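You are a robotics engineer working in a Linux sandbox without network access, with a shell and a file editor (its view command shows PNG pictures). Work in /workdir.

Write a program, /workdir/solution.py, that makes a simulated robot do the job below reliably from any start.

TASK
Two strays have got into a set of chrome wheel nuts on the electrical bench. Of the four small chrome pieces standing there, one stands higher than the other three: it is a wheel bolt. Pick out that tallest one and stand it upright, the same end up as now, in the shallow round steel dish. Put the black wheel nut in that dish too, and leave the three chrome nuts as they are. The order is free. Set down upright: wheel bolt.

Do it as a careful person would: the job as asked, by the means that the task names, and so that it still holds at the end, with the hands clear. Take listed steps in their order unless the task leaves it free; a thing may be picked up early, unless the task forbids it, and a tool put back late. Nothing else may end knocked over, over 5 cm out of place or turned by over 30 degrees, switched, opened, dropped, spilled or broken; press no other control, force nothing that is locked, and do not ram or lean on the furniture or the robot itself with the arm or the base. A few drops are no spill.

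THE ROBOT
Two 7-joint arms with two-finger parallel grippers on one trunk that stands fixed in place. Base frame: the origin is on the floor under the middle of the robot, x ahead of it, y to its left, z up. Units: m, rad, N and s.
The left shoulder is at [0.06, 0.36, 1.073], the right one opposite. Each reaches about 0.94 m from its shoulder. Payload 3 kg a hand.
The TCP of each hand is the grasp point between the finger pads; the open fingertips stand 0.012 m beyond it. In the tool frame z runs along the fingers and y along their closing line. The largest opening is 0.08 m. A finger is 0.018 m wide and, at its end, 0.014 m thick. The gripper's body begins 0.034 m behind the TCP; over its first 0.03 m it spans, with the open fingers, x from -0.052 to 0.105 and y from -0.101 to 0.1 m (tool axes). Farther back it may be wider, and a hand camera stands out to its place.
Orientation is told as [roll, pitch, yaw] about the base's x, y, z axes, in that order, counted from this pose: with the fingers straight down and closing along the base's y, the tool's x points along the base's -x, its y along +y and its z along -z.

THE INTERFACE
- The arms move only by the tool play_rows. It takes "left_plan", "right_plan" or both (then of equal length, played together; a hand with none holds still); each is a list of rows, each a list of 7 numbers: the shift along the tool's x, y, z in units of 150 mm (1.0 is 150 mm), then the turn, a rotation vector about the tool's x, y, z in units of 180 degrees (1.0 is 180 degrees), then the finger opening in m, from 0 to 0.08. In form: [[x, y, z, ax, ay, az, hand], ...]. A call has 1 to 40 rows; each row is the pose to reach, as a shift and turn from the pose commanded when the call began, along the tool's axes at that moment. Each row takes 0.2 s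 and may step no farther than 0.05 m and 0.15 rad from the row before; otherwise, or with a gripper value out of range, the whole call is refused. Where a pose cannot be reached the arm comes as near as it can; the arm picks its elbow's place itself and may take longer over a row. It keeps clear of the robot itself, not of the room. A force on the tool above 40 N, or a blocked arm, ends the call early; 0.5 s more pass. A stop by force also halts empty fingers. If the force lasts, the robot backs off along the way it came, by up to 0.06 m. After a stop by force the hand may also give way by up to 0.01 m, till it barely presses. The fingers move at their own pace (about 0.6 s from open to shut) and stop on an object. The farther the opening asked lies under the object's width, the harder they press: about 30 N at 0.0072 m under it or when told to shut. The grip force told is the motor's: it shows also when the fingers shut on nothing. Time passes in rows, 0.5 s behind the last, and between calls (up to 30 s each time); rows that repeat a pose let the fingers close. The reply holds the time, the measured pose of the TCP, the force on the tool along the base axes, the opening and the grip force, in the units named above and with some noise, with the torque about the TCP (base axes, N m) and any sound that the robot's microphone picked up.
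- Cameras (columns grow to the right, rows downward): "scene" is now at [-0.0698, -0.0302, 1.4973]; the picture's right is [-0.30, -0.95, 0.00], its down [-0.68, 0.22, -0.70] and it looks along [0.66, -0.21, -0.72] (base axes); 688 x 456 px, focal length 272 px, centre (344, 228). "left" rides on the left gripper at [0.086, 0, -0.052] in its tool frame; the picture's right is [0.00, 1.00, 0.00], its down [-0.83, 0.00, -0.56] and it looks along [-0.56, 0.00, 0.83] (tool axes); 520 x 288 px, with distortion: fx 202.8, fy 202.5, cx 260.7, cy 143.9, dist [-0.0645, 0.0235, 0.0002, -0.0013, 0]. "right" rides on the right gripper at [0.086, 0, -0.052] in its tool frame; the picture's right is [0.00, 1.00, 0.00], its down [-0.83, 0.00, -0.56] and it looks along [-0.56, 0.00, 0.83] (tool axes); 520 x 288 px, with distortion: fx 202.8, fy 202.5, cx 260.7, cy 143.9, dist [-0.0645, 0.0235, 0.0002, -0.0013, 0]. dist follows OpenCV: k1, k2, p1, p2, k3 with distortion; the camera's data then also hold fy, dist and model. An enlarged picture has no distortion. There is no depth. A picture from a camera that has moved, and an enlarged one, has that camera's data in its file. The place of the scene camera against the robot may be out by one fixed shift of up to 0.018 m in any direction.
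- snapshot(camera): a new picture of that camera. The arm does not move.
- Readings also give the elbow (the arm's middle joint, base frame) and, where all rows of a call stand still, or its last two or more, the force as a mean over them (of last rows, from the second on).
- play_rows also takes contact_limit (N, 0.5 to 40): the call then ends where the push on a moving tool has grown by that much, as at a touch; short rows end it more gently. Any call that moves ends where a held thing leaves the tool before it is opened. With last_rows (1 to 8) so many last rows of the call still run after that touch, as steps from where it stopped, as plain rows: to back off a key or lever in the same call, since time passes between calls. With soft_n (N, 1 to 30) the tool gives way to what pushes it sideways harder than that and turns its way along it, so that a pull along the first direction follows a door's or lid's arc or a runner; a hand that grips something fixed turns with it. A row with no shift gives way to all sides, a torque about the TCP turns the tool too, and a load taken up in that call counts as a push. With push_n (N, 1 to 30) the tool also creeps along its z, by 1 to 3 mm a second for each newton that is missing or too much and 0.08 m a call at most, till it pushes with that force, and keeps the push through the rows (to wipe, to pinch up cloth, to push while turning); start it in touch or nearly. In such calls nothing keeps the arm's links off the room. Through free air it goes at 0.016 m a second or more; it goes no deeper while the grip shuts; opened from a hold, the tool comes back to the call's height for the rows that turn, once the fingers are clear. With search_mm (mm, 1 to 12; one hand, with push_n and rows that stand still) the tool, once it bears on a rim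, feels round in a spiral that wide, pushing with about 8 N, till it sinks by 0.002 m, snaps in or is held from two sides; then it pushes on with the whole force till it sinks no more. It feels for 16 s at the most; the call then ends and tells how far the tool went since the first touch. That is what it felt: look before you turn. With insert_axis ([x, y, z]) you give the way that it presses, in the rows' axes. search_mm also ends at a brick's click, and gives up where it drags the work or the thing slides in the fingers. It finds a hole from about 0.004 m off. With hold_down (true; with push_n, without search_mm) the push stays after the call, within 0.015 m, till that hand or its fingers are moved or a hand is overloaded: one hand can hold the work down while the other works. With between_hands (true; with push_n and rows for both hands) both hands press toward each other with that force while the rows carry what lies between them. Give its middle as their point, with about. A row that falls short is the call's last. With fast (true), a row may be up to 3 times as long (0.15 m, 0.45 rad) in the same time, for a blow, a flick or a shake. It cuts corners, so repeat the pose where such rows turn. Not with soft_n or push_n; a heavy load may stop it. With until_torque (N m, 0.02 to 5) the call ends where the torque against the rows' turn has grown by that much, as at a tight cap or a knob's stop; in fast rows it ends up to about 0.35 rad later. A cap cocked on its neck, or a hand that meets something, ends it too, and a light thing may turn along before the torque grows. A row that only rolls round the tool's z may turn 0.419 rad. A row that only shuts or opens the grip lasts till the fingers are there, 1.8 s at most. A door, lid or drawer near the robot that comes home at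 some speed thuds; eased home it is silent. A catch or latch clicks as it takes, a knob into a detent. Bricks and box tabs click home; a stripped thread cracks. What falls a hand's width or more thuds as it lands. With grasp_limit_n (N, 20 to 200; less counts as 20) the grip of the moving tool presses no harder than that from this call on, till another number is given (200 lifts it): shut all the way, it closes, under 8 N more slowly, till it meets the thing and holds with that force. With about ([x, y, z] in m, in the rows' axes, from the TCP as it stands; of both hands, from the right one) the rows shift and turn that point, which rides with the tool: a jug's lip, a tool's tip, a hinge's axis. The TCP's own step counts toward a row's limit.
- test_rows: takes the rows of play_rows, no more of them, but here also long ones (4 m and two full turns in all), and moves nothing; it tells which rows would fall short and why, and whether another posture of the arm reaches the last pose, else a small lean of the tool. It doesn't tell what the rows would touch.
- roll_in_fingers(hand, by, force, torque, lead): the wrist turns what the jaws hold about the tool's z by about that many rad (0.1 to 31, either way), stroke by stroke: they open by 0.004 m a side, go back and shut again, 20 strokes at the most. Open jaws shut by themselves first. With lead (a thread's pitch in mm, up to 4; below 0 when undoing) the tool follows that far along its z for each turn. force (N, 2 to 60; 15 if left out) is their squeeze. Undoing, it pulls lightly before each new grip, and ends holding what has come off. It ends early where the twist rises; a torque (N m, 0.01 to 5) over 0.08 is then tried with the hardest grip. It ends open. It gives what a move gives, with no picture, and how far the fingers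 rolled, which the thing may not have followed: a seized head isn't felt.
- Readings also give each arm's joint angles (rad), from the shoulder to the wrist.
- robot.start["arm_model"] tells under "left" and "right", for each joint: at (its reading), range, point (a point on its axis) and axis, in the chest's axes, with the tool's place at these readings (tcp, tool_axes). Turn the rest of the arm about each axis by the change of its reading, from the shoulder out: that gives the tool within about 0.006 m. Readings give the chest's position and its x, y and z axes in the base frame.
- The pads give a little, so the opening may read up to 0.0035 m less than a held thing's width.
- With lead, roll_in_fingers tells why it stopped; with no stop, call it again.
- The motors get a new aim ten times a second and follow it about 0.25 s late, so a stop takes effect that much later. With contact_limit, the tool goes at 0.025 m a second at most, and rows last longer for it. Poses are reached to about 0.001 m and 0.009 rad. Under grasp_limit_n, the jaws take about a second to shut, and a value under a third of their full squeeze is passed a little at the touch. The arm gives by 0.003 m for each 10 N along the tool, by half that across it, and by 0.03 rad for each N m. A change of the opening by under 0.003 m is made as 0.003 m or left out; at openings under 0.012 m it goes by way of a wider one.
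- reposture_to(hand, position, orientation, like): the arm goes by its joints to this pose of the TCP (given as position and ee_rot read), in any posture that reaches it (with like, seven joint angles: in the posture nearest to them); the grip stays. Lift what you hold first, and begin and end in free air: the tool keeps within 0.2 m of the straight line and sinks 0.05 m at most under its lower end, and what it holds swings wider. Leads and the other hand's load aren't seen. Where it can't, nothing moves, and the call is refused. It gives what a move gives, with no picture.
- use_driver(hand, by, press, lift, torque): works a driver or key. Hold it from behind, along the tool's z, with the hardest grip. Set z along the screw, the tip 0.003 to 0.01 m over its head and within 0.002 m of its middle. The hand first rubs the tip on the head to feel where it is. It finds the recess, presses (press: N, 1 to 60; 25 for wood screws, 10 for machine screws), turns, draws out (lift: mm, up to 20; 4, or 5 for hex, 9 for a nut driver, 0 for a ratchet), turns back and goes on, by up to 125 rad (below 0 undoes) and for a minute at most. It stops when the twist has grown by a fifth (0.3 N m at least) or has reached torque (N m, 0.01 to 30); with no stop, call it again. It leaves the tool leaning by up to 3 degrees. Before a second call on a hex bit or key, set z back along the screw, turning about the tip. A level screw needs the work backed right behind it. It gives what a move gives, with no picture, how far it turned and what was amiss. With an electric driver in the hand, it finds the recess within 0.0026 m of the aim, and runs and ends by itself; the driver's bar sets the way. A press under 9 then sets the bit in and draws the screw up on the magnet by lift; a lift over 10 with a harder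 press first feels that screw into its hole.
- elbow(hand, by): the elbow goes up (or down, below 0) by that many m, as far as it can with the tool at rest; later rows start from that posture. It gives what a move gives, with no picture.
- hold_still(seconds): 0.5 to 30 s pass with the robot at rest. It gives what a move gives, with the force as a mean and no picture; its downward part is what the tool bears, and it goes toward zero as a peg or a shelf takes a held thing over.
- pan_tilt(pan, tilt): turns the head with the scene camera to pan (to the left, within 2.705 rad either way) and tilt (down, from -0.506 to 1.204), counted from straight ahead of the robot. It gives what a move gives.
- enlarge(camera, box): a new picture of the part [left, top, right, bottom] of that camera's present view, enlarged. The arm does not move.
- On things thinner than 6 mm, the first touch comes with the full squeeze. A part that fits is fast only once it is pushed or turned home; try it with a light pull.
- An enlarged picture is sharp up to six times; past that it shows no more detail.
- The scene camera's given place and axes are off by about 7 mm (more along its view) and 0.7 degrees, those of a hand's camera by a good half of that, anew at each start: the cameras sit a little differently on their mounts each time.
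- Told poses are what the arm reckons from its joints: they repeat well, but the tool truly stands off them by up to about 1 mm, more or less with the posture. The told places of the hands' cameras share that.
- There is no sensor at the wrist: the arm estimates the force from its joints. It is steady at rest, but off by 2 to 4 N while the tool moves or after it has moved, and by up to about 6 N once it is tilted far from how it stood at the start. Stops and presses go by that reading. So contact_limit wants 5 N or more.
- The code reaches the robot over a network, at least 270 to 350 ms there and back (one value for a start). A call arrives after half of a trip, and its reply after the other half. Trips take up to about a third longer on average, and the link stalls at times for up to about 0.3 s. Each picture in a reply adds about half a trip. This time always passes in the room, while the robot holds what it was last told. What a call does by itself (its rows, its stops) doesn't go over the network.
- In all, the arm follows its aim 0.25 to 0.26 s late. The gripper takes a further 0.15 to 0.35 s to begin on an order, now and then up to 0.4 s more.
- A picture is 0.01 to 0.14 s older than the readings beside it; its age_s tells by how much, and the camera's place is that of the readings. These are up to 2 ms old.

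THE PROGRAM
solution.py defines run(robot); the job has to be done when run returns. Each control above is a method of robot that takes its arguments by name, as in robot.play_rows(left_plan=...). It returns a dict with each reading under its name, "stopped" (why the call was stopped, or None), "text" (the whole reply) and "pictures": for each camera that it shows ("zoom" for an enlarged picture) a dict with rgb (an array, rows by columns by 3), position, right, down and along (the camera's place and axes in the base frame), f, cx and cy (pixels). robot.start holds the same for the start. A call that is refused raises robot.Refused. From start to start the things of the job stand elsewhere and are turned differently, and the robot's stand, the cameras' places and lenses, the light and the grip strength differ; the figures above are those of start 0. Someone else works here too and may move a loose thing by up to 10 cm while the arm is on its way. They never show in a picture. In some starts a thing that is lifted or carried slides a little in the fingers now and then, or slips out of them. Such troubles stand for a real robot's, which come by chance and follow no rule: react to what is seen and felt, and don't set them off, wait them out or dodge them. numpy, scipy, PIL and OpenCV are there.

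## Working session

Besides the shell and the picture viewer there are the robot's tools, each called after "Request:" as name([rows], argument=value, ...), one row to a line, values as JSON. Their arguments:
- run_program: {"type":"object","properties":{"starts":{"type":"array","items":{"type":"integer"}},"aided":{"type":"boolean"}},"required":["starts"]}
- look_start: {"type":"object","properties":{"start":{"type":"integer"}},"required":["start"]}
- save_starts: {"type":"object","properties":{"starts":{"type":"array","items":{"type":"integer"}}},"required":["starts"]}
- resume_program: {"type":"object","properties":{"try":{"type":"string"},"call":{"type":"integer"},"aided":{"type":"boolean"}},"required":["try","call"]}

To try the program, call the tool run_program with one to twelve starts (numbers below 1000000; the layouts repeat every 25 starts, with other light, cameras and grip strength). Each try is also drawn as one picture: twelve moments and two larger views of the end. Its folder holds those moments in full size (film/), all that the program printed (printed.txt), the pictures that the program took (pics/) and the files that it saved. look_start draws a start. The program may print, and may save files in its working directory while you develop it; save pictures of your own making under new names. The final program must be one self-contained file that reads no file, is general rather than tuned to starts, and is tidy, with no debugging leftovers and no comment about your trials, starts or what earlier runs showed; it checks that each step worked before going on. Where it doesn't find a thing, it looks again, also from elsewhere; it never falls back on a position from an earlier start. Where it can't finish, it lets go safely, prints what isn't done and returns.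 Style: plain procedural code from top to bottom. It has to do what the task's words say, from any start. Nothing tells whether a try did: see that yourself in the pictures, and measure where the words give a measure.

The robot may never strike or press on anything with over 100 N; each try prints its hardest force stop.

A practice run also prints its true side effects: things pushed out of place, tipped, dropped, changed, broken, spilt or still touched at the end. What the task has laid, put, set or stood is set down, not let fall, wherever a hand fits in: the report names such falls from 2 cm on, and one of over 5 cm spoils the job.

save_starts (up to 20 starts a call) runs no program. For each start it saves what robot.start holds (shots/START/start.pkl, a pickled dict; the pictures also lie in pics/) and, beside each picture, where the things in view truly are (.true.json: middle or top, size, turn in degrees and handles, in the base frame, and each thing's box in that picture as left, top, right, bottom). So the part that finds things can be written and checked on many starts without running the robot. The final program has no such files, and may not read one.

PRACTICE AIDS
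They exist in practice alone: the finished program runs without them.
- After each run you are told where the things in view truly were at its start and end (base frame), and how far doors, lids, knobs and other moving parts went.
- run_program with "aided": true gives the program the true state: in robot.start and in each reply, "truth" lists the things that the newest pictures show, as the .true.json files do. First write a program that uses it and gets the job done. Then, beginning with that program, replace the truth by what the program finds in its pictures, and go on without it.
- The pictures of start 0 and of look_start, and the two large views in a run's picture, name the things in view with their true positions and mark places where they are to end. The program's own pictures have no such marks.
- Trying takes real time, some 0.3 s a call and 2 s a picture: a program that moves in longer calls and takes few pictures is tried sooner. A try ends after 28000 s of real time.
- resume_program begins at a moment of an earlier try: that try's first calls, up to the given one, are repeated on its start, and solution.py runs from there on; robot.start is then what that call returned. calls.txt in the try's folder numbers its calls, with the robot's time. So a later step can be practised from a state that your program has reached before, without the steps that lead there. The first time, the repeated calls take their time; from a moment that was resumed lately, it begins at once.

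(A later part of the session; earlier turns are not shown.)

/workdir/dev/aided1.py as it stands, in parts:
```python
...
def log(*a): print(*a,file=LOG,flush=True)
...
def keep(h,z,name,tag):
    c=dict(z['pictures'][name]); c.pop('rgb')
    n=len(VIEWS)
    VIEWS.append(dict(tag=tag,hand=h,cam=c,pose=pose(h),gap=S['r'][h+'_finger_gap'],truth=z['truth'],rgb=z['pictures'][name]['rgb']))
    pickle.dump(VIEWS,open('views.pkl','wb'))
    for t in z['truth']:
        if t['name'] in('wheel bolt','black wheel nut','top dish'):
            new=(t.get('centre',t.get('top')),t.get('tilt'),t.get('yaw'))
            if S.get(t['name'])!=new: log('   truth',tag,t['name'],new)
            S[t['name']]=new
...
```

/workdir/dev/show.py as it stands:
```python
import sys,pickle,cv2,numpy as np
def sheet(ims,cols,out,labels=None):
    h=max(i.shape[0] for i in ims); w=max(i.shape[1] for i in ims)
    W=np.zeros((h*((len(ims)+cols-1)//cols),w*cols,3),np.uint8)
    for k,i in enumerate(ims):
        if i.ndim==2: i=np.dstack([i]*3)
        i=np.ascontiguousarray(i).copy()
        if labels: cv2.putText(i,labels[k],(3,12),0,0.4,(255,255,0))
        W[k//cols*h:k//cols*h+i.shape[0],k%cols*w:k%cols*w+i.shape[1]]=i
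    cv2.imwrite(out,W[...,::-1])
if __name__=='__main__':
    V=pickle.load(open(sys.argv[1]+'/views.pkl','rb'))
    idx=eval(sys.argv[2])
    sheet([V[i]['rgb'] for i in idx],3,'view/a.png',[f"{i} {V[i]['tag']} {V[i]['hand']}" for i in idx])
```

View /workdir/view/a.png

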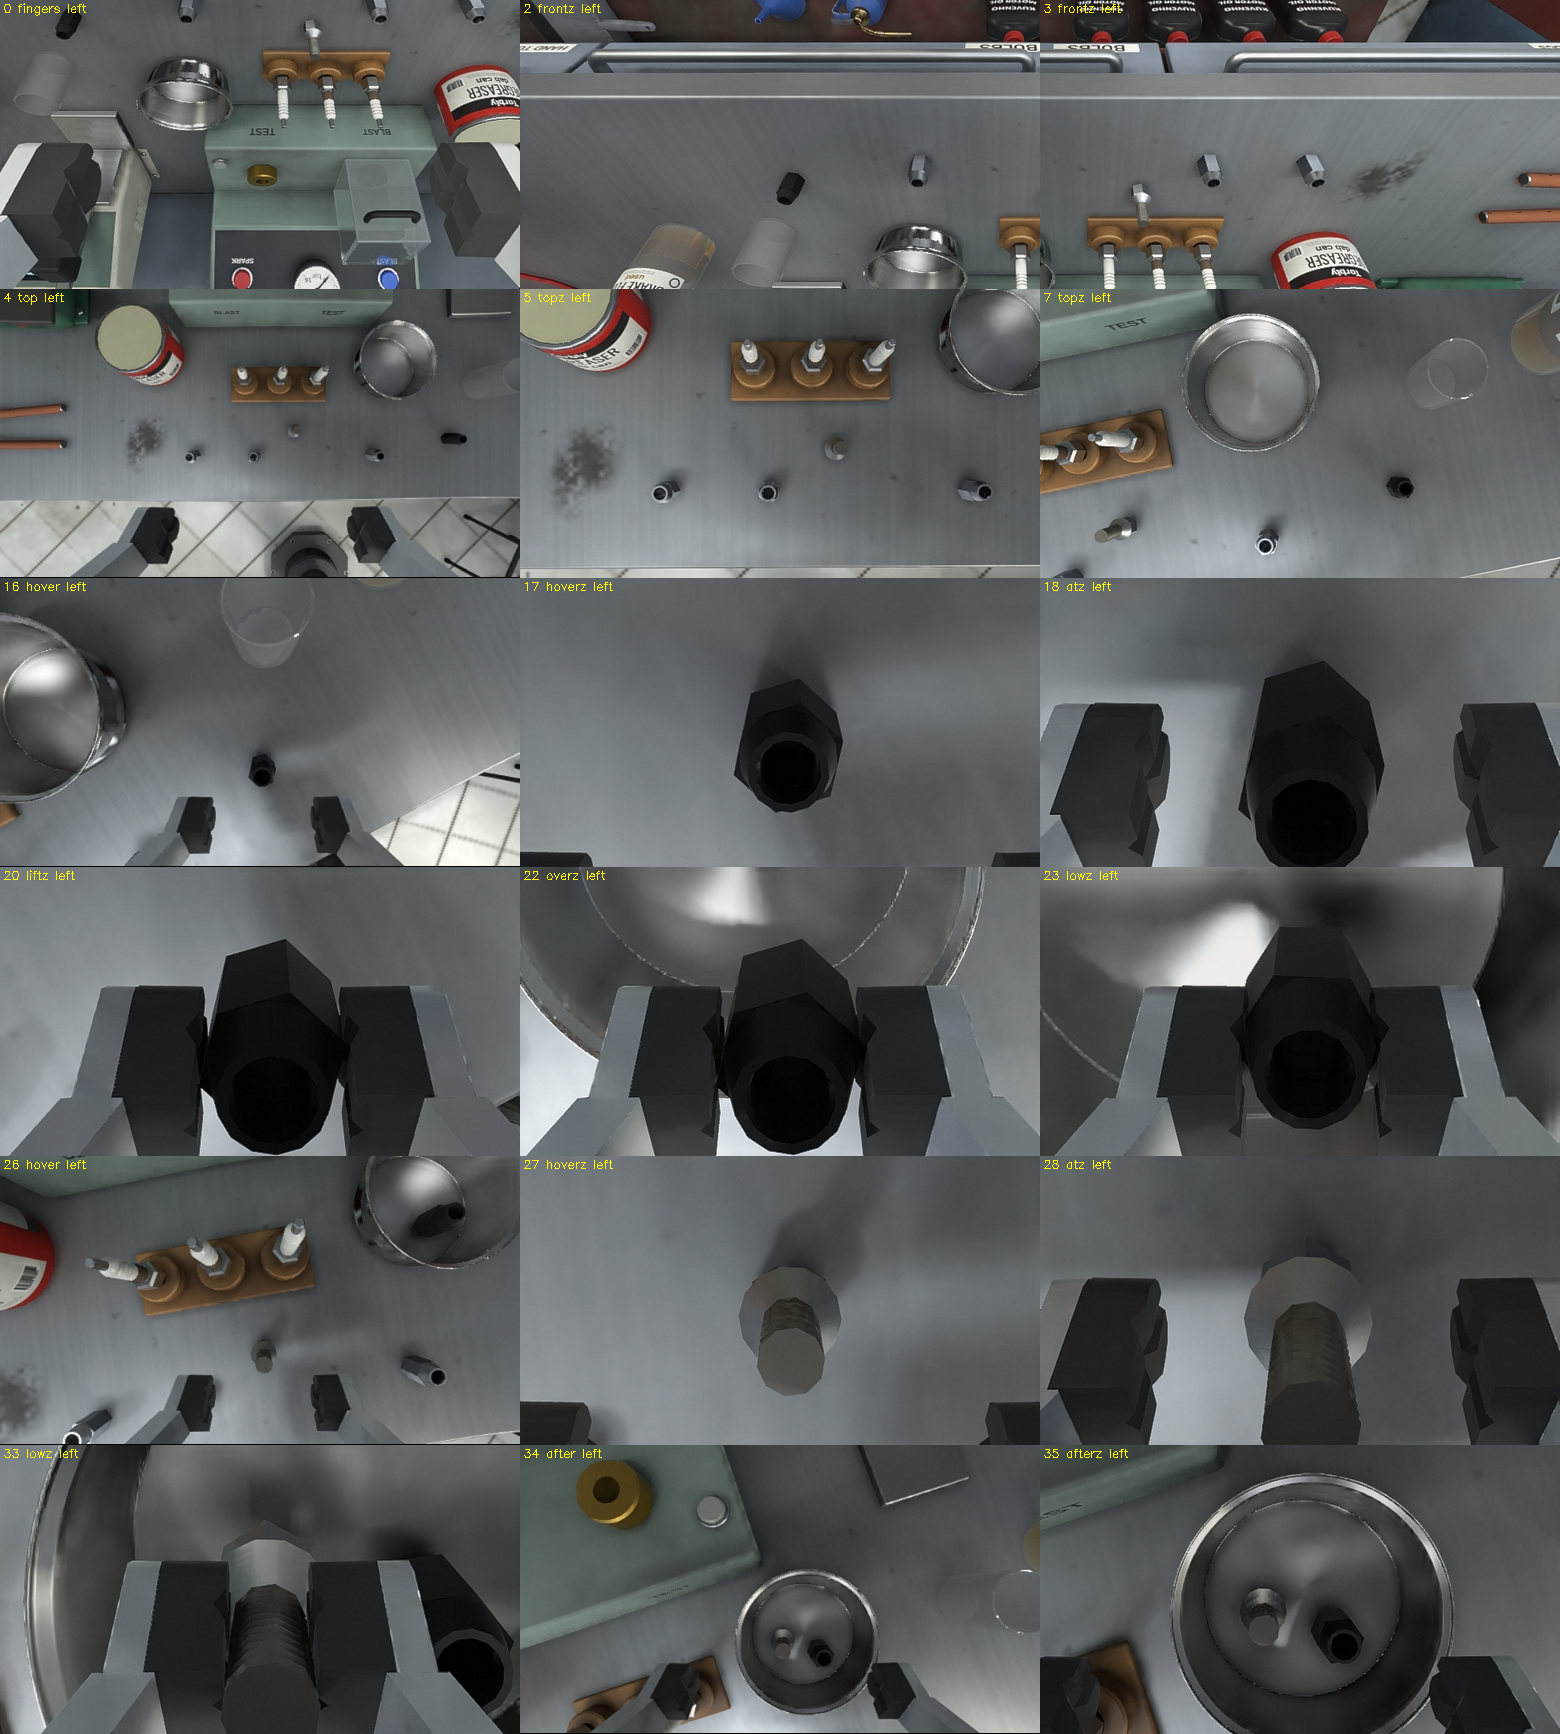

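```bash
cd /workdir; cat > /tmp/f.py <<'E'
import json,cv2,numpy as np
p='runs/004_start4/pics/'
M=np.array([[0,1,0],[-0.8275,0,-0.5614],[-0.5614,0,0.8275]]); C=np.array([0.086,0,-0.052])
def ray(f,u,v):
    c=json.load(open(p+f+'_zoom.json')); return M.T@np.array([(u-c['cx'])/c['f'],(v-c['cy'])/c['f'],1])
ims=[cv2.resize(cv2.imread(p+f+'_zoom.png'),None,fx=3,fy=3,interpolation=cv2.INTER_CUBIC)[300:750] for f in ['020','024','027']]
im=np.vstack(ims); im=(255*(im/255.)**0.6).astype('u1')
for x in range(0,1560,60): cv2.putText(im,str(x//3),(x,10),0,0.35,(0,0,255)); cv2.line(im,(x,0),(x,1350),(0,200,200),1) if x%120==0 else 0
for k in range(3):
    for y in range(0,450,60): cv2.putText(im,str(100+y//3),(0,k*450+y+4),0,0.35,(0,0,255))
cv2.imwrite('view/a.png',im)
for f in ['020','024','027','028']: print(open(p+f+'_zoom.json').read())
E
python3 /tmp/f.py
```

```text
{"position": [0.7673, 0.1015, 1.1273], "right": [0.0132, -0.9999, 0.0001], "down": [-0.9567, -0.0125, 0.2911], "along": [-0.291, -0.0039, -0.9568], "f": 389.0, "cx": 260.3, "cy": -0.3, "age_s": 0.012}
{"position": [0.7673, 0.1015, 1.1273], "right": [0.0132, -0.9999, 0.0001], "down": [-0.9567, -0.0125, 0.2911], "along": [-0.2911, -0.0039, -0.9567], "f": 389.0, "cx": 260.3, "cy": -0.3, "age_s": 0.036}
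{"position": [0.7673, 0.1014, 1.1273], "right": [0.0131, -0.9999, 0.0002], "down": [-0.9567, -0.0125, 0.2911], "along": [-0.2911, -0.004, -0.9567], "f": 389.0, "cx": 260.3, "cy": -0.3, "age_s": 0.033}
{"position": [0.7673, 0.1014, 1.1273], "right": [0.0131, -0.9999, 0.0002], "down": [-0.9567, -0.0125, 0.2911], "along": [-0.2911, -0.004, -0.9567], "f": 847.8, "cx": 262.2, "cy": -236.0, "age_s": 0.031}
```

View /workdir/view/a.png

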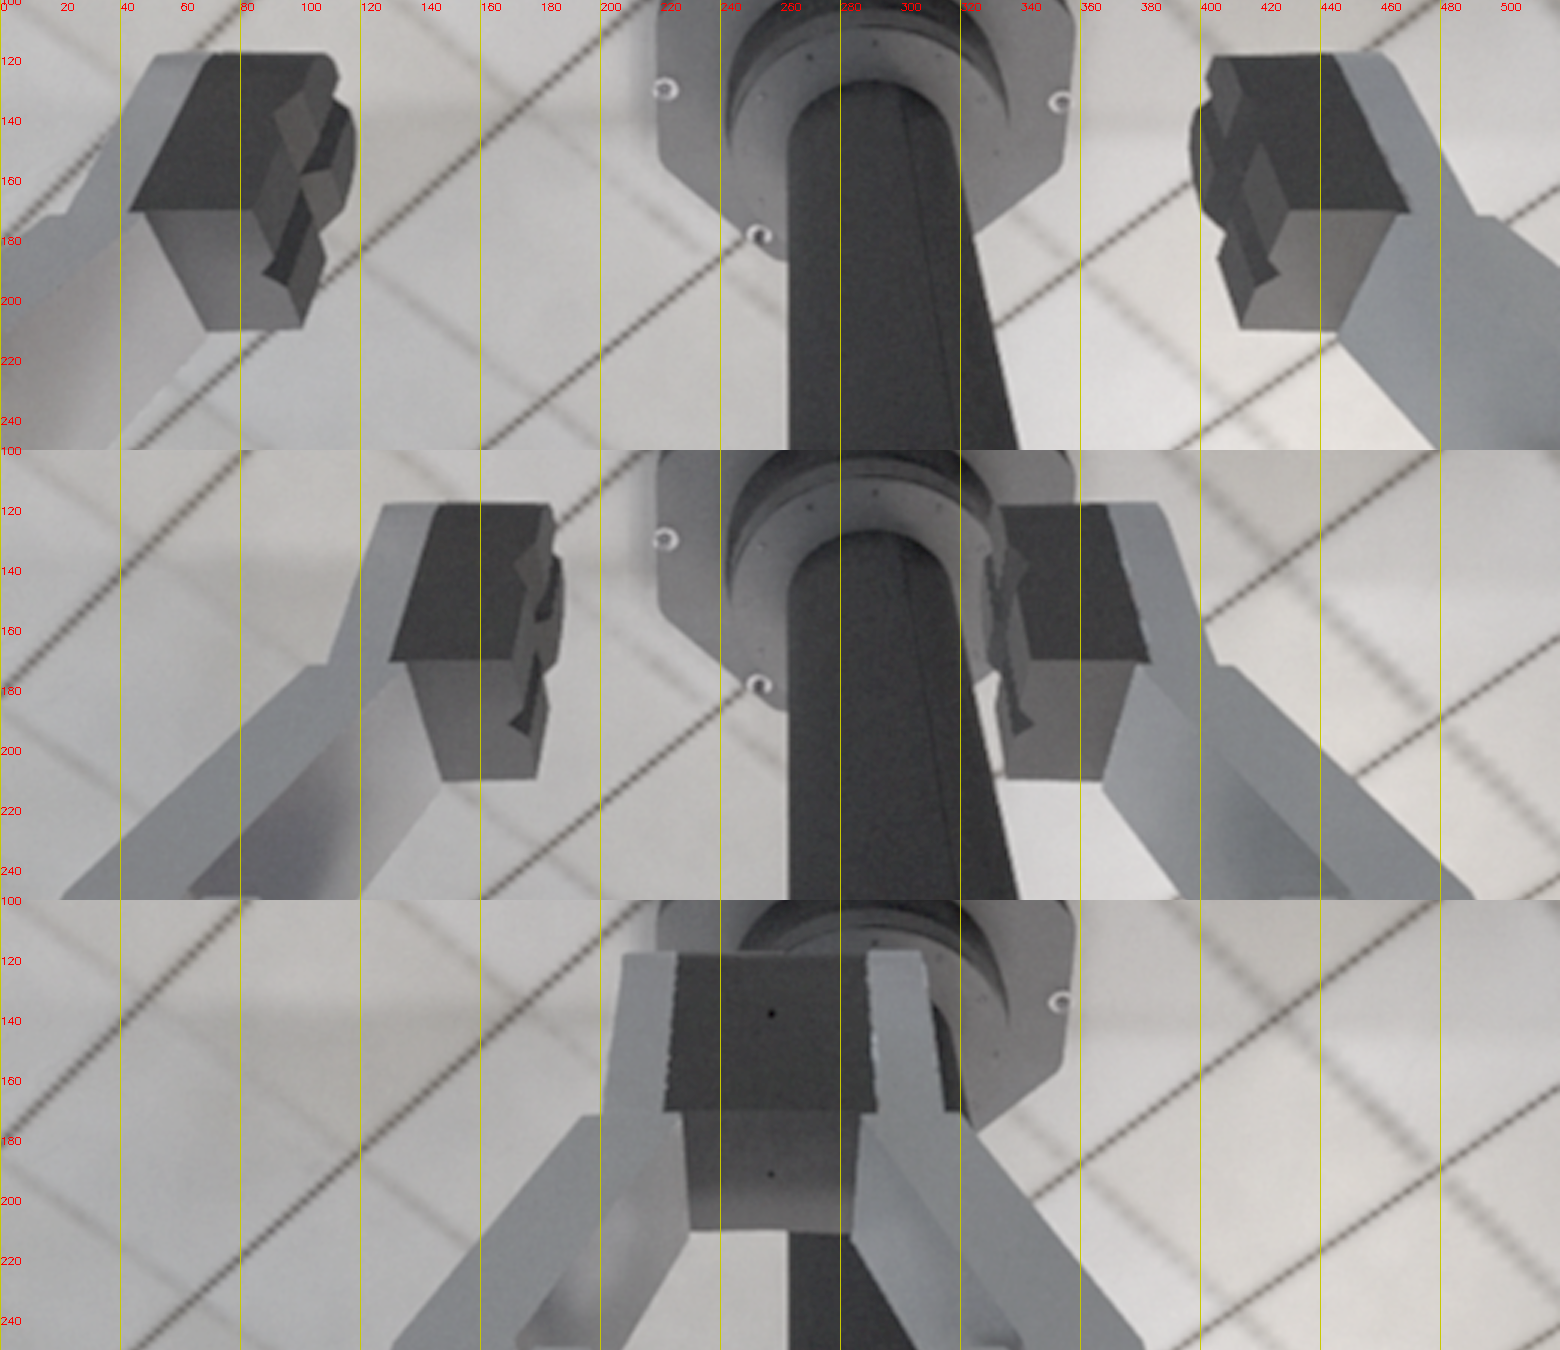

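```bash
cd /workdir; cat > dev/vis.py <<'E'
import numpy as np, cv2, pickle, glob
from scipy.optimize import minimize
UP=np.array([0,0,1.])
def mkview(d,off=np.zeros(3)):
    c=d['cam']; p,R=d['pose']
    return dict(rgb=d['rgb'],eye=c['position']+R@off,axes=np.array([c['right'],c['down'],c['along']]),f=c['f'],centre=np.array([c['cx'],c['cy']]),maps={},tcp=p,R=R,gap=d['gap'],tag=d['tag'],truth=d['truth'],hand=d['hand'])
def project(v,P):
    c=(P-v['eye'])@v['axes'].T
    return c[...,:2]/np.maximum(c[...,2:],1e-3)*v['f']+v['centre']-0.5
def edge_map(v,sigma):
    sigma=2**(round(2*np.log2(max(sigma,1.0)))/2)
    if sigma not in v['maps']:
        im=cv2.GaussianBlur(v['rgb'].astype('f4'),(0,0),sigma)
        gx=cv2.Sobel(im,-1,1,0); gy=cv2.Sobel(im,-1,0,1)
        xx,yy,xy=(gx*gx).sum(2),(gy*gy).sum(2),(gx*gy).sum(2)
        e=xx+yy
        norm=0.5*e+0.5*cv2.GaussianBlur(e,(0,0),2.5*sigma)+EPS*np.percentile(e,30)+FLOOR/sigma**2
        v['maps'][sigma]=np.dstack([(xx-yy)/norm,2*xy/norm]).astype('f4')
    return v['maps'][sigma]
EPS=6; FLOOR=150
def sample(im,uv):
    uv=uv.astype('f4'); sh=uv.shape[:-1]; uv=uv.reshape(-1,sh[-1],2)
    out=np.concatenate([cv2.remap(im,uv[i:i+30000],None,cv2.INTER_LINEAR) for i in range(0,len(uv),30000)])
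    return out.reshape(sh+im.shape[2:])
def match(v,P,T,shifts,blur,each=False):
    uv=project(v,P); t=project(v,P+1e-4*T)-uv
    a=2*np.arctan2(t[:,1],t[:,0])
    m=edge_map(v,blur*v['f']/np.mean((P-v['eye'])@v['axes'][2]))
    s=sample(m,project(v,P+shifts[:,None]))
    s=-(s[...,0]*np.cos(a)+s[...,1]*np.sin(a))
    return s if each else s.mean(1)
def grid(*axes):
    return np.stack(np.meshgrid(*axes,indexing='ij'),-1).reshape(-1,len(axes))
def finger_edges(gap,G):
    w,za,zb,da,db,dc,do,zo=G
    segs=[((w,0.002,za),(w,do-.001,za)),((w,da,za-.001),(w,db,zb+.001)),((w,0.001,zb),(w,db-.001,zb)),((w-.001,dc,zb),(-w+.001,dc,zb)),((-w,0.001,zb),(-w,dc-.001,zb)),((w,do,za-.001),(w,zo,zb+.001))]
    P=[];T=[]
    for s in (1,-1):
        for a,b in np.array(segs):
            for k in np.linspace(0,1,8):
                P.append((a+(b-a)*k+[0,gap/2,0])*[1,s,1]); T.append((b-a)*[1,s,1]/np.linalg.norm(b-a))
    return np.array(P),np.array(T)
G0=np.array([0.0086,0.0103,-0.0045,0.0087,0.0091,0.0078,0.0132,0.0140])
def calib(v,G=G0):
    P,T=finger_edges(v['gap'],G); P=v['tcp']+P@v['R'].T; T=T@v['R'].T
    best=np.zeros(3)
    for span,step,blur in [(0.012,0.001,0.0006),(0.0015,0.00025,0.0002)]:
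        a=np.arange(-span,span+step/2,step); sh=best+grid(a,a,a)
        s=match(v,P,T,sh@v['R'].T,blur); best=sh[s.argmax()]
    return -best,s.max()
def load(run):
    return pickle.load(open(run+'/views.pkl','rb'))
def draw(v,P,im=None,col=(255,255,0),k=1):
    im=cv2.resize(v['rgb'],None,fx=k,fy=k,interpolation=cv2.INTER_CUBIC) if im is None else im
    for u in (project(v,P)+0.5)*k-0.5:
        if 0<=u[0]<im.shape[1]-1 and 0<=u[1]<im.shape[0]-1: im[int(round(u[1])),int(round(u[0]))]=col
    return im
E
cat > /tmp/c.py <<'E'
import sys; sys.path.insert(0,'dev')
from vis import *
from show import sheet
np.set_printoptions(precision=1,suppress=True,linewidth=150)
al=[];ims=[]
for run in sorted(glob.glob('runs/00[56]_*')):
    V=load(run)
    for h in ['left','right']:
        res=[]
        for d in V:
            if d['hand']==h and d['tag'] in('fingers','atz','gripz'):
                v=mkview(d); o,s=calib(v); res.append(np.r_[o*1000,s*100])
                if d['tag']=='fingers':
                    v=mkview(d,o); ims.append(draw(v,v['tcp']+finger_edges(v['gap'],G0)[0]@v['R'].T))
        print(run[5:],h,*res); al.append(res[0])
print(np.mean(al,0),np.std(al,0))
sheet(ims[:9],3,'view/a.png')
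E
python3 /tmp/c.py
```

```text
005_start2 left [-5.8  1.5  5.7 99.3] [ -5.8   1.5   5.5 114.5] [ -7.    1.5   6.2 120.2]
005_start2 right [ 3.7  3.7  1.  79.7] [ 3.5  4.2  1.  88.1] [  3.    4.2   0.7 102.8]
005_start4 left [  4.2   1.7  -3.8 106.3] [  3.7   1.7  -2.8 132. ] [  3.2   1.7  -2.5 130.8] [  3.5   1.7  -3.3 130.4] [  3.    1.7  -2.8 122.1]
005_start4 right [  1.7   0.7  -0.  107.9]
006_start0 left [ 1.2 -3.3  4.  93.6] [ 0.7 -3.5  3.7 98.4] [ -0.3  -3.5   4.2 109.6]
006_start0 right [-1.5  6.   6.  91.3] [-2.   5.7  6.5 86.1] [ -2.5   5.7   6.7 112.1]
006_start1 left [-0.3  3.  -8.  85.2] [-0.5  2.2 -8.  96.5] [ -1.8   2.2  -7.  104.5]
006_start1 right [-1.  -1.   4.7 97. ] [-1.3 -1.8  5.5 98.5] [-0.3 -2.3  4.7 62.4]
006_start10 left [-5.  -1.5  2.7 91.6] [ -5.3  -1.3   3.5 110.6] [ -6.   -1.3   4.  123.9]
006_start10 right [  0.2  -1.3   2.7 101.3] [ -0.5  -1.5   2.7 115.1] [ -1.   -1.5   3.  124.4]
006_start11 left [ -2.3  -0.8   2.5 106.8] [ -3.   -0.    3.  126.1] [ -3.3  -0.    3.  127.8] [ -2.5   0.2   3.  125.7] [ -3.3  -0.    3.2 118.3]
006_start11 right [-2.  -0.5  6.2 88.2]
006_start3 left [-1.8 -2.8  3.  95.9]
006_start3 right [-1.8 -1.8  6.  99.2] [ -2.8  -1.8   6.5 104. ] [ -3.   -1.8   6.7 101.6] [ -2.8  -1.5   6.7 104.2] [ -3.5  -1.5   7.2 108. ]
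006_start5 left [ -0.8   3.    3.  102.5]
006_start5 right [  0.2   1.2   5.  100.8] [ -0.    1.    5.2 115. ] [ -0.5   1.2   5.7 121.3] [  0.7   1.    5.  105.6] [-0.3  1.   5.5 98.5]
006_start6 left [-4.8 -0.3 11.2 73.8] [-5.8 -0.3 11.8 57.2] [-5.8 -0.3 11.8 78.4] [-5.3 -0.5 11.5 64.5] [-6.5 -0.5 12.  89.3]
006_start6 right [-2.3 -1.3  5.  77.5]
006_start7 left [ -3.8  -0.8  -0.5 101.8] [ -4.3  -0.5  -0.5 112.9] [ -5.5  -0.5   0.2 116.9]
006_start7 right [-4.5 -0.3  6.7 96.9] [-5.  -0.   7.  99.3] [ -5.5  -0.    7.2 114. ]
006_start8 left [-5.   0.7  9.7 90.1]
006_start8 right [-0.8  0.7  0.7 95.1] [ -2.    1.5   0.5 108.4] [ -2.5   1.2   0.7 118.5] [ -2.    1.2   0.7 111.3] [ -2.5   1.5   1.  111.5]
006_start9 left [-5.5 -0.5  0.5 85.2] [-5.5 -0.8  0.7 98.8] [ -6.3  -0.5   1.  123. ]
006_start9 right [ -2.8   2.7   3.  102.2] [ -2.5   3.5   2.7 111.8] [ -3.5   3.2   3.2 119.1]
[-1.7  0.4  3.2 94.5] [2.7 2.1 4.  9.1]
```

```bash
cd /workdir; cat >> dev/vis.py <<'E'
def unit(a): return a/np.maximum(np.linalg.norm(a,axis=-1,keepdims=True),1e-9)
def outline(shape,foot,axis,eye,pitch=0.0015):
    prof=np.array(shape['profile'])
    to=eye-foot; u=unit(to-(to@axis)*axis); w=np.cross(axis,u)
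    P=[];T=[]
    for r,z in shape['rings']:
        b=np.linspace(0,2*np.pi,int(min(2*np.pi*r/pitch,72)),endpoint=False)[:,None]
        P.append(foot+z*axis+r*(np.cos(b)*u+np.sin(b)*w)); T.append(np.cos(b)*w-np.sin(b)*u)
    for (r0,z0),(r1,z1) in zip(prof[:-1],prof[1:]):
        if z1-z0<0.003: continue
        k=np.linspace(0.1,0.9,int(min((z1-z0)/pitch,16)))[:,None]
        c=(r0+(r1-r0)/(z1-z0)*(to@axis-z0))/(to@u)
        if abs(c)>=1: continue
        for s in (1,-1):
            n=c*u+s*np.sqrt(1-c*c)*w
            P.append(foot+(z0+k*(z1-z0))*axis+(r0+k*(r1-r0))*n); T.append(0*k+unit((z1-z0)*axis+(r1-r0)*n))
    P=np.vstack(P);T=np.vstack(T)
    q=P[:,None]+unit(eye-P)[:,None]*np.linspace(0.002,shape.get('deep',0.05),25)[:,None]-foot
    z=q@axis; r=np.linalg.norm(q-z[...,None]*axis,axis=2)
    wall=np.interp(z,prof[:,1],prof[:,0],left=-1,right=-1)
    hid=(r<wall-0.0005).any(1) if not shape.get('open') else (np.diff(np.sign(r-wall+0.002),axis=1)*(wall[:,1:]>0)*(wall[:,:-1]>0)>0).any(1)
    return P[~hid],T[~hid]
def bolt(g):
    rh,zh,rc,zc,rs,H=g
    return dict(profile=[(rh,0),(rh,zh),(rc,zh),(rs,zc),(rs,H)],rings=[(rh,0),(rc,zh),(rs,zc),(rs,H)])
def nut(g):
    rh,zh,rc,rt,ri,H=g
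    return dict(profile=[(rh,0),(rh,zh),(rc,zh),(rt,H)],rings=[(rh,0),(rt,H),(ri,H)])
def dish(g):
    rb,R,ri,rf,zf,H=g
    return dict(profile=[(rb,0.0),(R-0.003,H-0.002),(R,H-0.002),(R,H)],rings=[(R,H-0.001),(ri,H),(rf,zf)],open=True,deep=0.13)
BG=np.array([9.2,14,11,22,6,48])/1000; NG=np.array([10.3,21,9.5,7.5,6,30])/1000; DG=np.array([50,60,56,48,14,50])/1000
def truth(v,name):
    return [np.array(t.get('centre',t.get('top'))) for t in v['truth'] if t['name']==name and not t.get('tilt',0)>3]
E
cat > /tmp/c.py <<'E'
import sys,json; sys.path.insert(0,'dev')
from vis import *
from show import sheet
ims=[]
def fromfile(f):
    c=json.load(open(f+'.json')); c={k:np.array(x) for k,x in c.items()}
    return mkview(dict(cam=c,pose=(np.zeros(3),np.eye(3)),rgb=cv2.imread(f+'.png')[...,::-1].copy(),gap=0,tag='',truth=[],hand=''))
np.set_printoptions(precision=1,suppress=True,linewidth=150)
for f,mk,g,foot in [('runs/003_start0/pics/003_zoom',bolt,BG,[.778,-.02,.86]),('runs/002_start0/pics/004_zoom',bolt,BG,[.778,-.02,.86]),('runs/003_start0/pics/009_zoom',nut,NG,[.759,-.252,.86]),('runs/003_start0/pics/005_zoom',dish,DG,[.892,.025,.86]),('runs/003_start0/pics/025_zoom',dish,DG,[.892,.025,.86]),('runs/002_start0/pics/002_zoom',dish,DG,[.892,.025,.86])]:
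    v=fromfile(f); foot=np.array(foot)
    P,T=outline(mk(g),foot,UP,v['eye'])
    a=np.arange(-0.025,0.025,0.0005); sh=grid(a,a,[0]); s=match(v,P,T,sh,0.0005); b=sh[s.argmax()]
    print(f,b*1000,s.max())
    P,T=outline(mk(g),foot+b,UP,v['eye'],0.0005)
    im=cv2.resize(v['rgb'],None,fx=1.5,fy=1.5)
    for u in (project(v,P)+.5)*1.5-.5: cv2.circle(im,(int(round(u[0])),int(round(u[1]))),1,(255,255,0),-1)
    ims.append(im[:434,:780])
sheet(ims,2,'view/a.png')
E
python3 /tmp/c.py
```

```text
runs/003_start0/pics/003_zoom [6.5 0.5 0. ] 0.49781727292791567
runs/002_start0/pics/004_zoom [ 6.  -3.5  0. ] 0.6225250071224816
runs/003_start0/pics/009_zoom [ 3.5 -6.5  0. ] 1.0362006272533322
runs/003_start0/pics/005_zoom [4.  0.5 0. ] 0.6122764243577201
runs/003_start0/pics/025_zoom [-4.5 -2.   0. ] 0.5088096845292843
runs/002_start0/pics/002_zoom [ 11.5 -18.5   0. ] 0.5762743683989364
```

View /workdir/view/a.png

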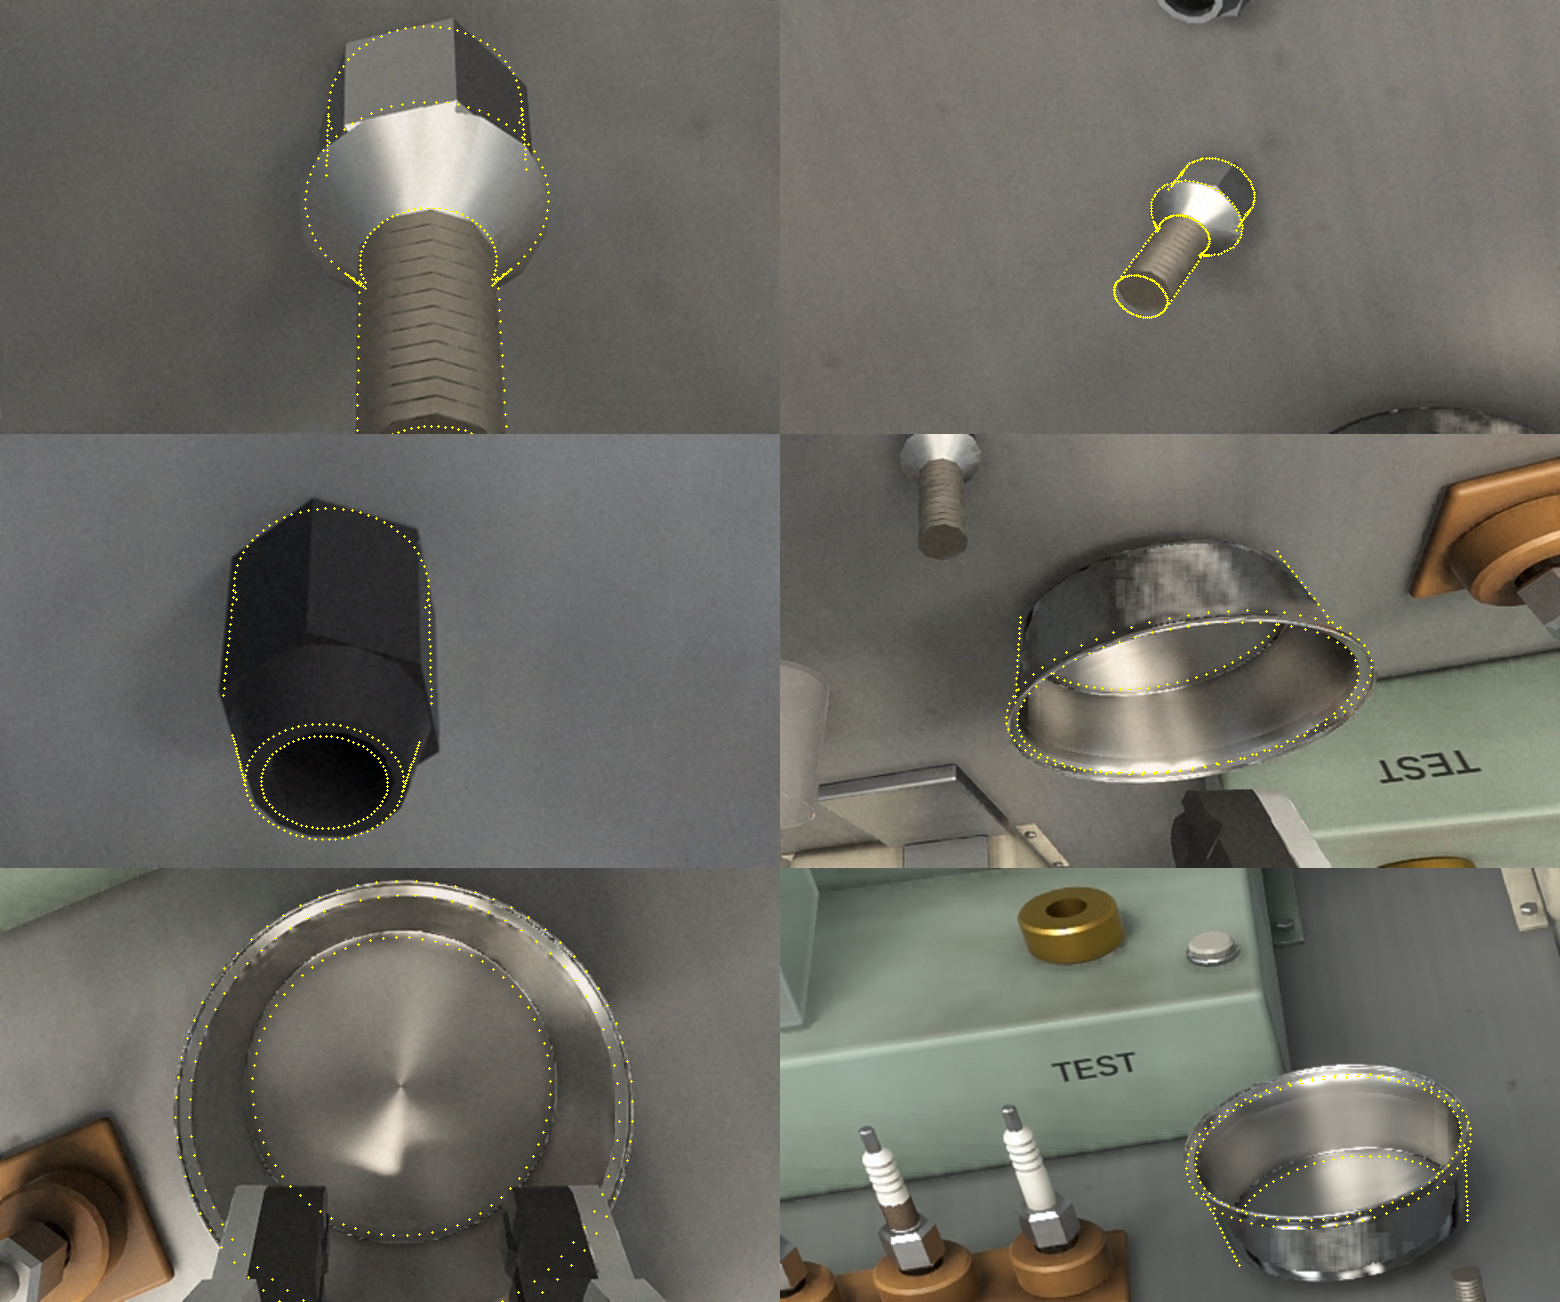

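```bash
cd /workdir; python3 - <<'E'
s=open('dev/vis.py').read()
a=s.index("    hid=(r<wall"); b=s.index("    return P[~hid]")
s=s[:a]+"""    inner=(r[:,:1]<wall[:,:1]-0.001)&shape.get('open',False)
    hid=(np.where(inner,r>wall,r<wall-0.0005)&(wall>0)).any(1)
"""+s[b:]
open('dev/vis.py','w').write(s)
E
cat > /tmp/c.py <<'E'
import sys; sys.path.insert(0,'dev')
from vis import *
np.set_printoptions(precision=2,suppress=True,linewidth=150)
runs=sorted(glob.glob('runs/00[56]_*'))
cams=[]
for run in runs:
    V=load(run)
    for h in ['left','right']:
        ds=[d for d in V if d['hand']==h and d['tag']!='end']
        o,_=calib(mkview(ds[0]))
        fv=[mkview(d) for d in ds if d['tag'] in('fingers','atz')]
        for v in fv: edge_map(v,1.0)
        cams.append(dict(o=o,ds=ds,fv=fv))
G=G0.copy()
def sc(c,G,o):
    t=0
    for v in c['fv']:
        P,T=finger_edges(v['gap'],G); t+=match(v,v['tcp']+(P-o)@v['R'].T,T@v['R'].T,np.zeros((1,3)),0.0003)[0]
    return t/len(c['fv'])
for it in range(5):
    for c in cams:
        a=np.arange(-3,4)*0.00015; sh=grid(a,a,a)-c['o']; s=0
        for v in c['fv']:
            P,T=finger_edges(v['gap'],G); s=s+match(v,v['tcp']+P@v['R'].T,T@v['R'].T,sh@v['R'].T,0.0003)
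        c['o']=-sh[s.argmax()]
    for k in range(len(G)):
        d=np.arange(-3,4)*0.0001
        G[k]+=d[np.argmax([np.mean([sc(c,G+np.eye(8)[k]*x,c['o']) for c in cams]) for x in d])]
    print(G*1000,np.mean([sc(c,G,c['o']) for c in cams]),np.mean([c['o'] for c in cams],0)*1000)
pickle.dump((G,[c['o'] for c in cams]),open('/tmp/G.pkl','wb'))
# pieces
A=[];B=[];info=[]
for c in cams:
    o,_=calib(mkview(c['ds'][0]),G)
    for d in c['ds']:
        if d['tag'] not in('hoverz','atz','afterz','topz','frontz'): continue
        v=mkview(d,o)
        for name,shp,hz in [('wheel bolt',bolt(BG),0.024),('black wheel nut',nut(NG),0.015),('chrome wheel nut',nut(NG),0.015)]:
            for p in truth(v,name):
                u=project(v,p)
                if not(40<u[0]<480 and 30<u[1]<260): continue
                P,T=outline(shp,p-hz*UP,UP,v['eye'])
                a=np.arange(-0.008,0.0081,0.0004); sh=grid(a,a,[0]); s=match(v,P,T,sh,0.0005); e=sh[s.argmax()]
                if s.max()<0.4: continue
                ray=p+0.005*UP-v['eye']; J=(np.eye(3)-np.outer(ray/ray[2],UP))[:2]@v['R']
                A.append(J);B.append(e[:2]);info.append(d['tag'])
A=np.array(A);B=np.array(B);info=np.array(info)
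w=np.where(np.isin(info,['topz','frontz']),0.4,1)
b=np.linalg.lstsq((A*w[:,None,None]).reshape(-1,3),(B*w[:,None]).ravel(),rcond=None)[0]
print('bias',b*1000)
for t in set(info): 
    m=info==t; r=(B-A@b)[m]*1000; print(t,m.sum(),'before',B[m].mean(0)*1000,'after',r.mean(0),r.std(0),abs(r).max(0))
E
time python3 /tmp/c.py
```

```text
[ 8.6 10.5 -4.5  8.7  8.9  7.8 13.4 13.8] 0.9771811258557542 [-1.76  0.43  3.28]
[ 8.6 10.5 -4.5  8.8  8.9  7.8 13.5 13.7] 0.9961190100808216 [-1.8   0.46  3.34]
[ 8.6 10.5 -4.5  8.8  8.9  7.8 13.5 13.7] 0.9970459799804917 [-1.77  0.46  3.33]
[ 8.6 10.5 -4.5  8.8  8.9  7.8 13.5 13.7] 0.9970459799804917 [-1.77  0.46  3.33]
[ 8.6 10.5 -4.5  8.8  8.9  7.8 13.5 13.7] 0.9970459799804917 [-1.77  0.46  3.33]
bias [-1.49  0.06  0.83]
topz 27 before [-0.19 -0.87] after [ 0.27 -0.75] [2.49 1.97] [8.42 5.27]
afterz 25 before [-0.69 -0.05] after [-0.13 -0.04] [0.73 0.72] [1.36 2.3 ]
frontz 91 before [ 1.29 -0.73] after [ 0.1 -0.7] [1.74 2.15] [4.6 7.3]
hoverz 26 before [-0.51 -0.23] after [-0.02 -0.19] [0.5  0.58] [1.36 1.49]
atz 23 before [-0.38  0.1 ] after [-0.27  0.15] [0.8  0.52] [2.13 1.33]
real	0m22.810s
user	0m22.253s
sys	0m1.139s
```

```bash
cd /workdir; cat > /tmp/h.py <<'E'
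import sys; sys.path.insert(0,'dev')
from vis import *
from show import sheet
from scipy import ndimage as ndi
G,_=pickle.load(open('/tmp/G.pkl','rb'))
def undist(d):
    c=d['cam']
    if 'dist' not in c: return d
    K=np.array([[c['f'],0,c['cx']-.5],[0,c['fy'],c['cy']-.5],[0,0,1]]); K2=np.array([[195,0,259.5],[0,195,143.5],[0,0,1]])
    d=dict(d); d['rgb']=cv2.undistort(d['rgb'],K,c['dist'],None,K2); d['cam']=dict(c,f=195,cx=260,cy=144); return d
def views(run,tags):
    V=load(run); out=[]
    for h in ['left','right']:
        ds=[d for d in V if d['hand']==h]
        o,_=calib(mkview(ds[0]),G); o=o+[0.0015,0,-0.0008]
        out+=[mkview(undist(d),o) for d in ds if d['tag'] in tags]
    return out
def bare(v):
    im=cv2.GaussianBlur(np.log(v['rgb'].astype('f4')+20),(0,0),1.0)
    d=np.abs(im-cv2.GaussianBlur(im,(0,0),2.5)).max(2)
    g=np.hypot(cv2.Sobel(im,-1,1,0),cv2.Sobel(im,-1,0,1)).mean(2)/8
    return g,d
if __name__=='__main__':
    ims=[]
    for run in sys.argv[1:]:
        vs=views(run,('front','frontz','top','topz'))
        for i in [0,1,4,5,6,13]:
            v=vs[i]; g,d=bare(v); print(np.percentile(g,[10,20,30,50]))
            ims+=[v['rgb'],np.clip(g*255/0.03,0,255).astype('u1')]
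    sheet(ims,4,'view/a.png'); im=cv2.imread('view/a.png'); cv2.imwrite('view/a.png',cv2.resize(im,None,fx=.85,fy=.85,interpolation=cv2.INTER_AREA))
E
python3 /tmp/h.py runs/006_start3 runs/006_start0
```

```text
[0.00256475 0.00396581 0.00556733 0.01152234]
[0.00185937 0.00256232 0.00324178 0.00478943]
[0.00201479 0.00290827 0.00376271 0.00582304]
[0.00272173 0.00393381 0.00515209 0.00852426]
[0.00213385 0.00301035 0.00384257 0.00580097]
[0.00269605 0.00372086 0.00468456 0.006935  ]
[0.00449604 0.00672516 0.00926195 0.01787417]
[0.00377486 0.00518605 0.00663748 0.01045334]
[0.00305285 0.0041665  0.00525764 0.00772657]
[0.00392822 0.00551906 0.00708492 0.01122325]
[0.00348253 0.00472544 0.0058928  0.00850816]
[0.00347104 0.00468464 0.00583049 0.0084097 ]
```

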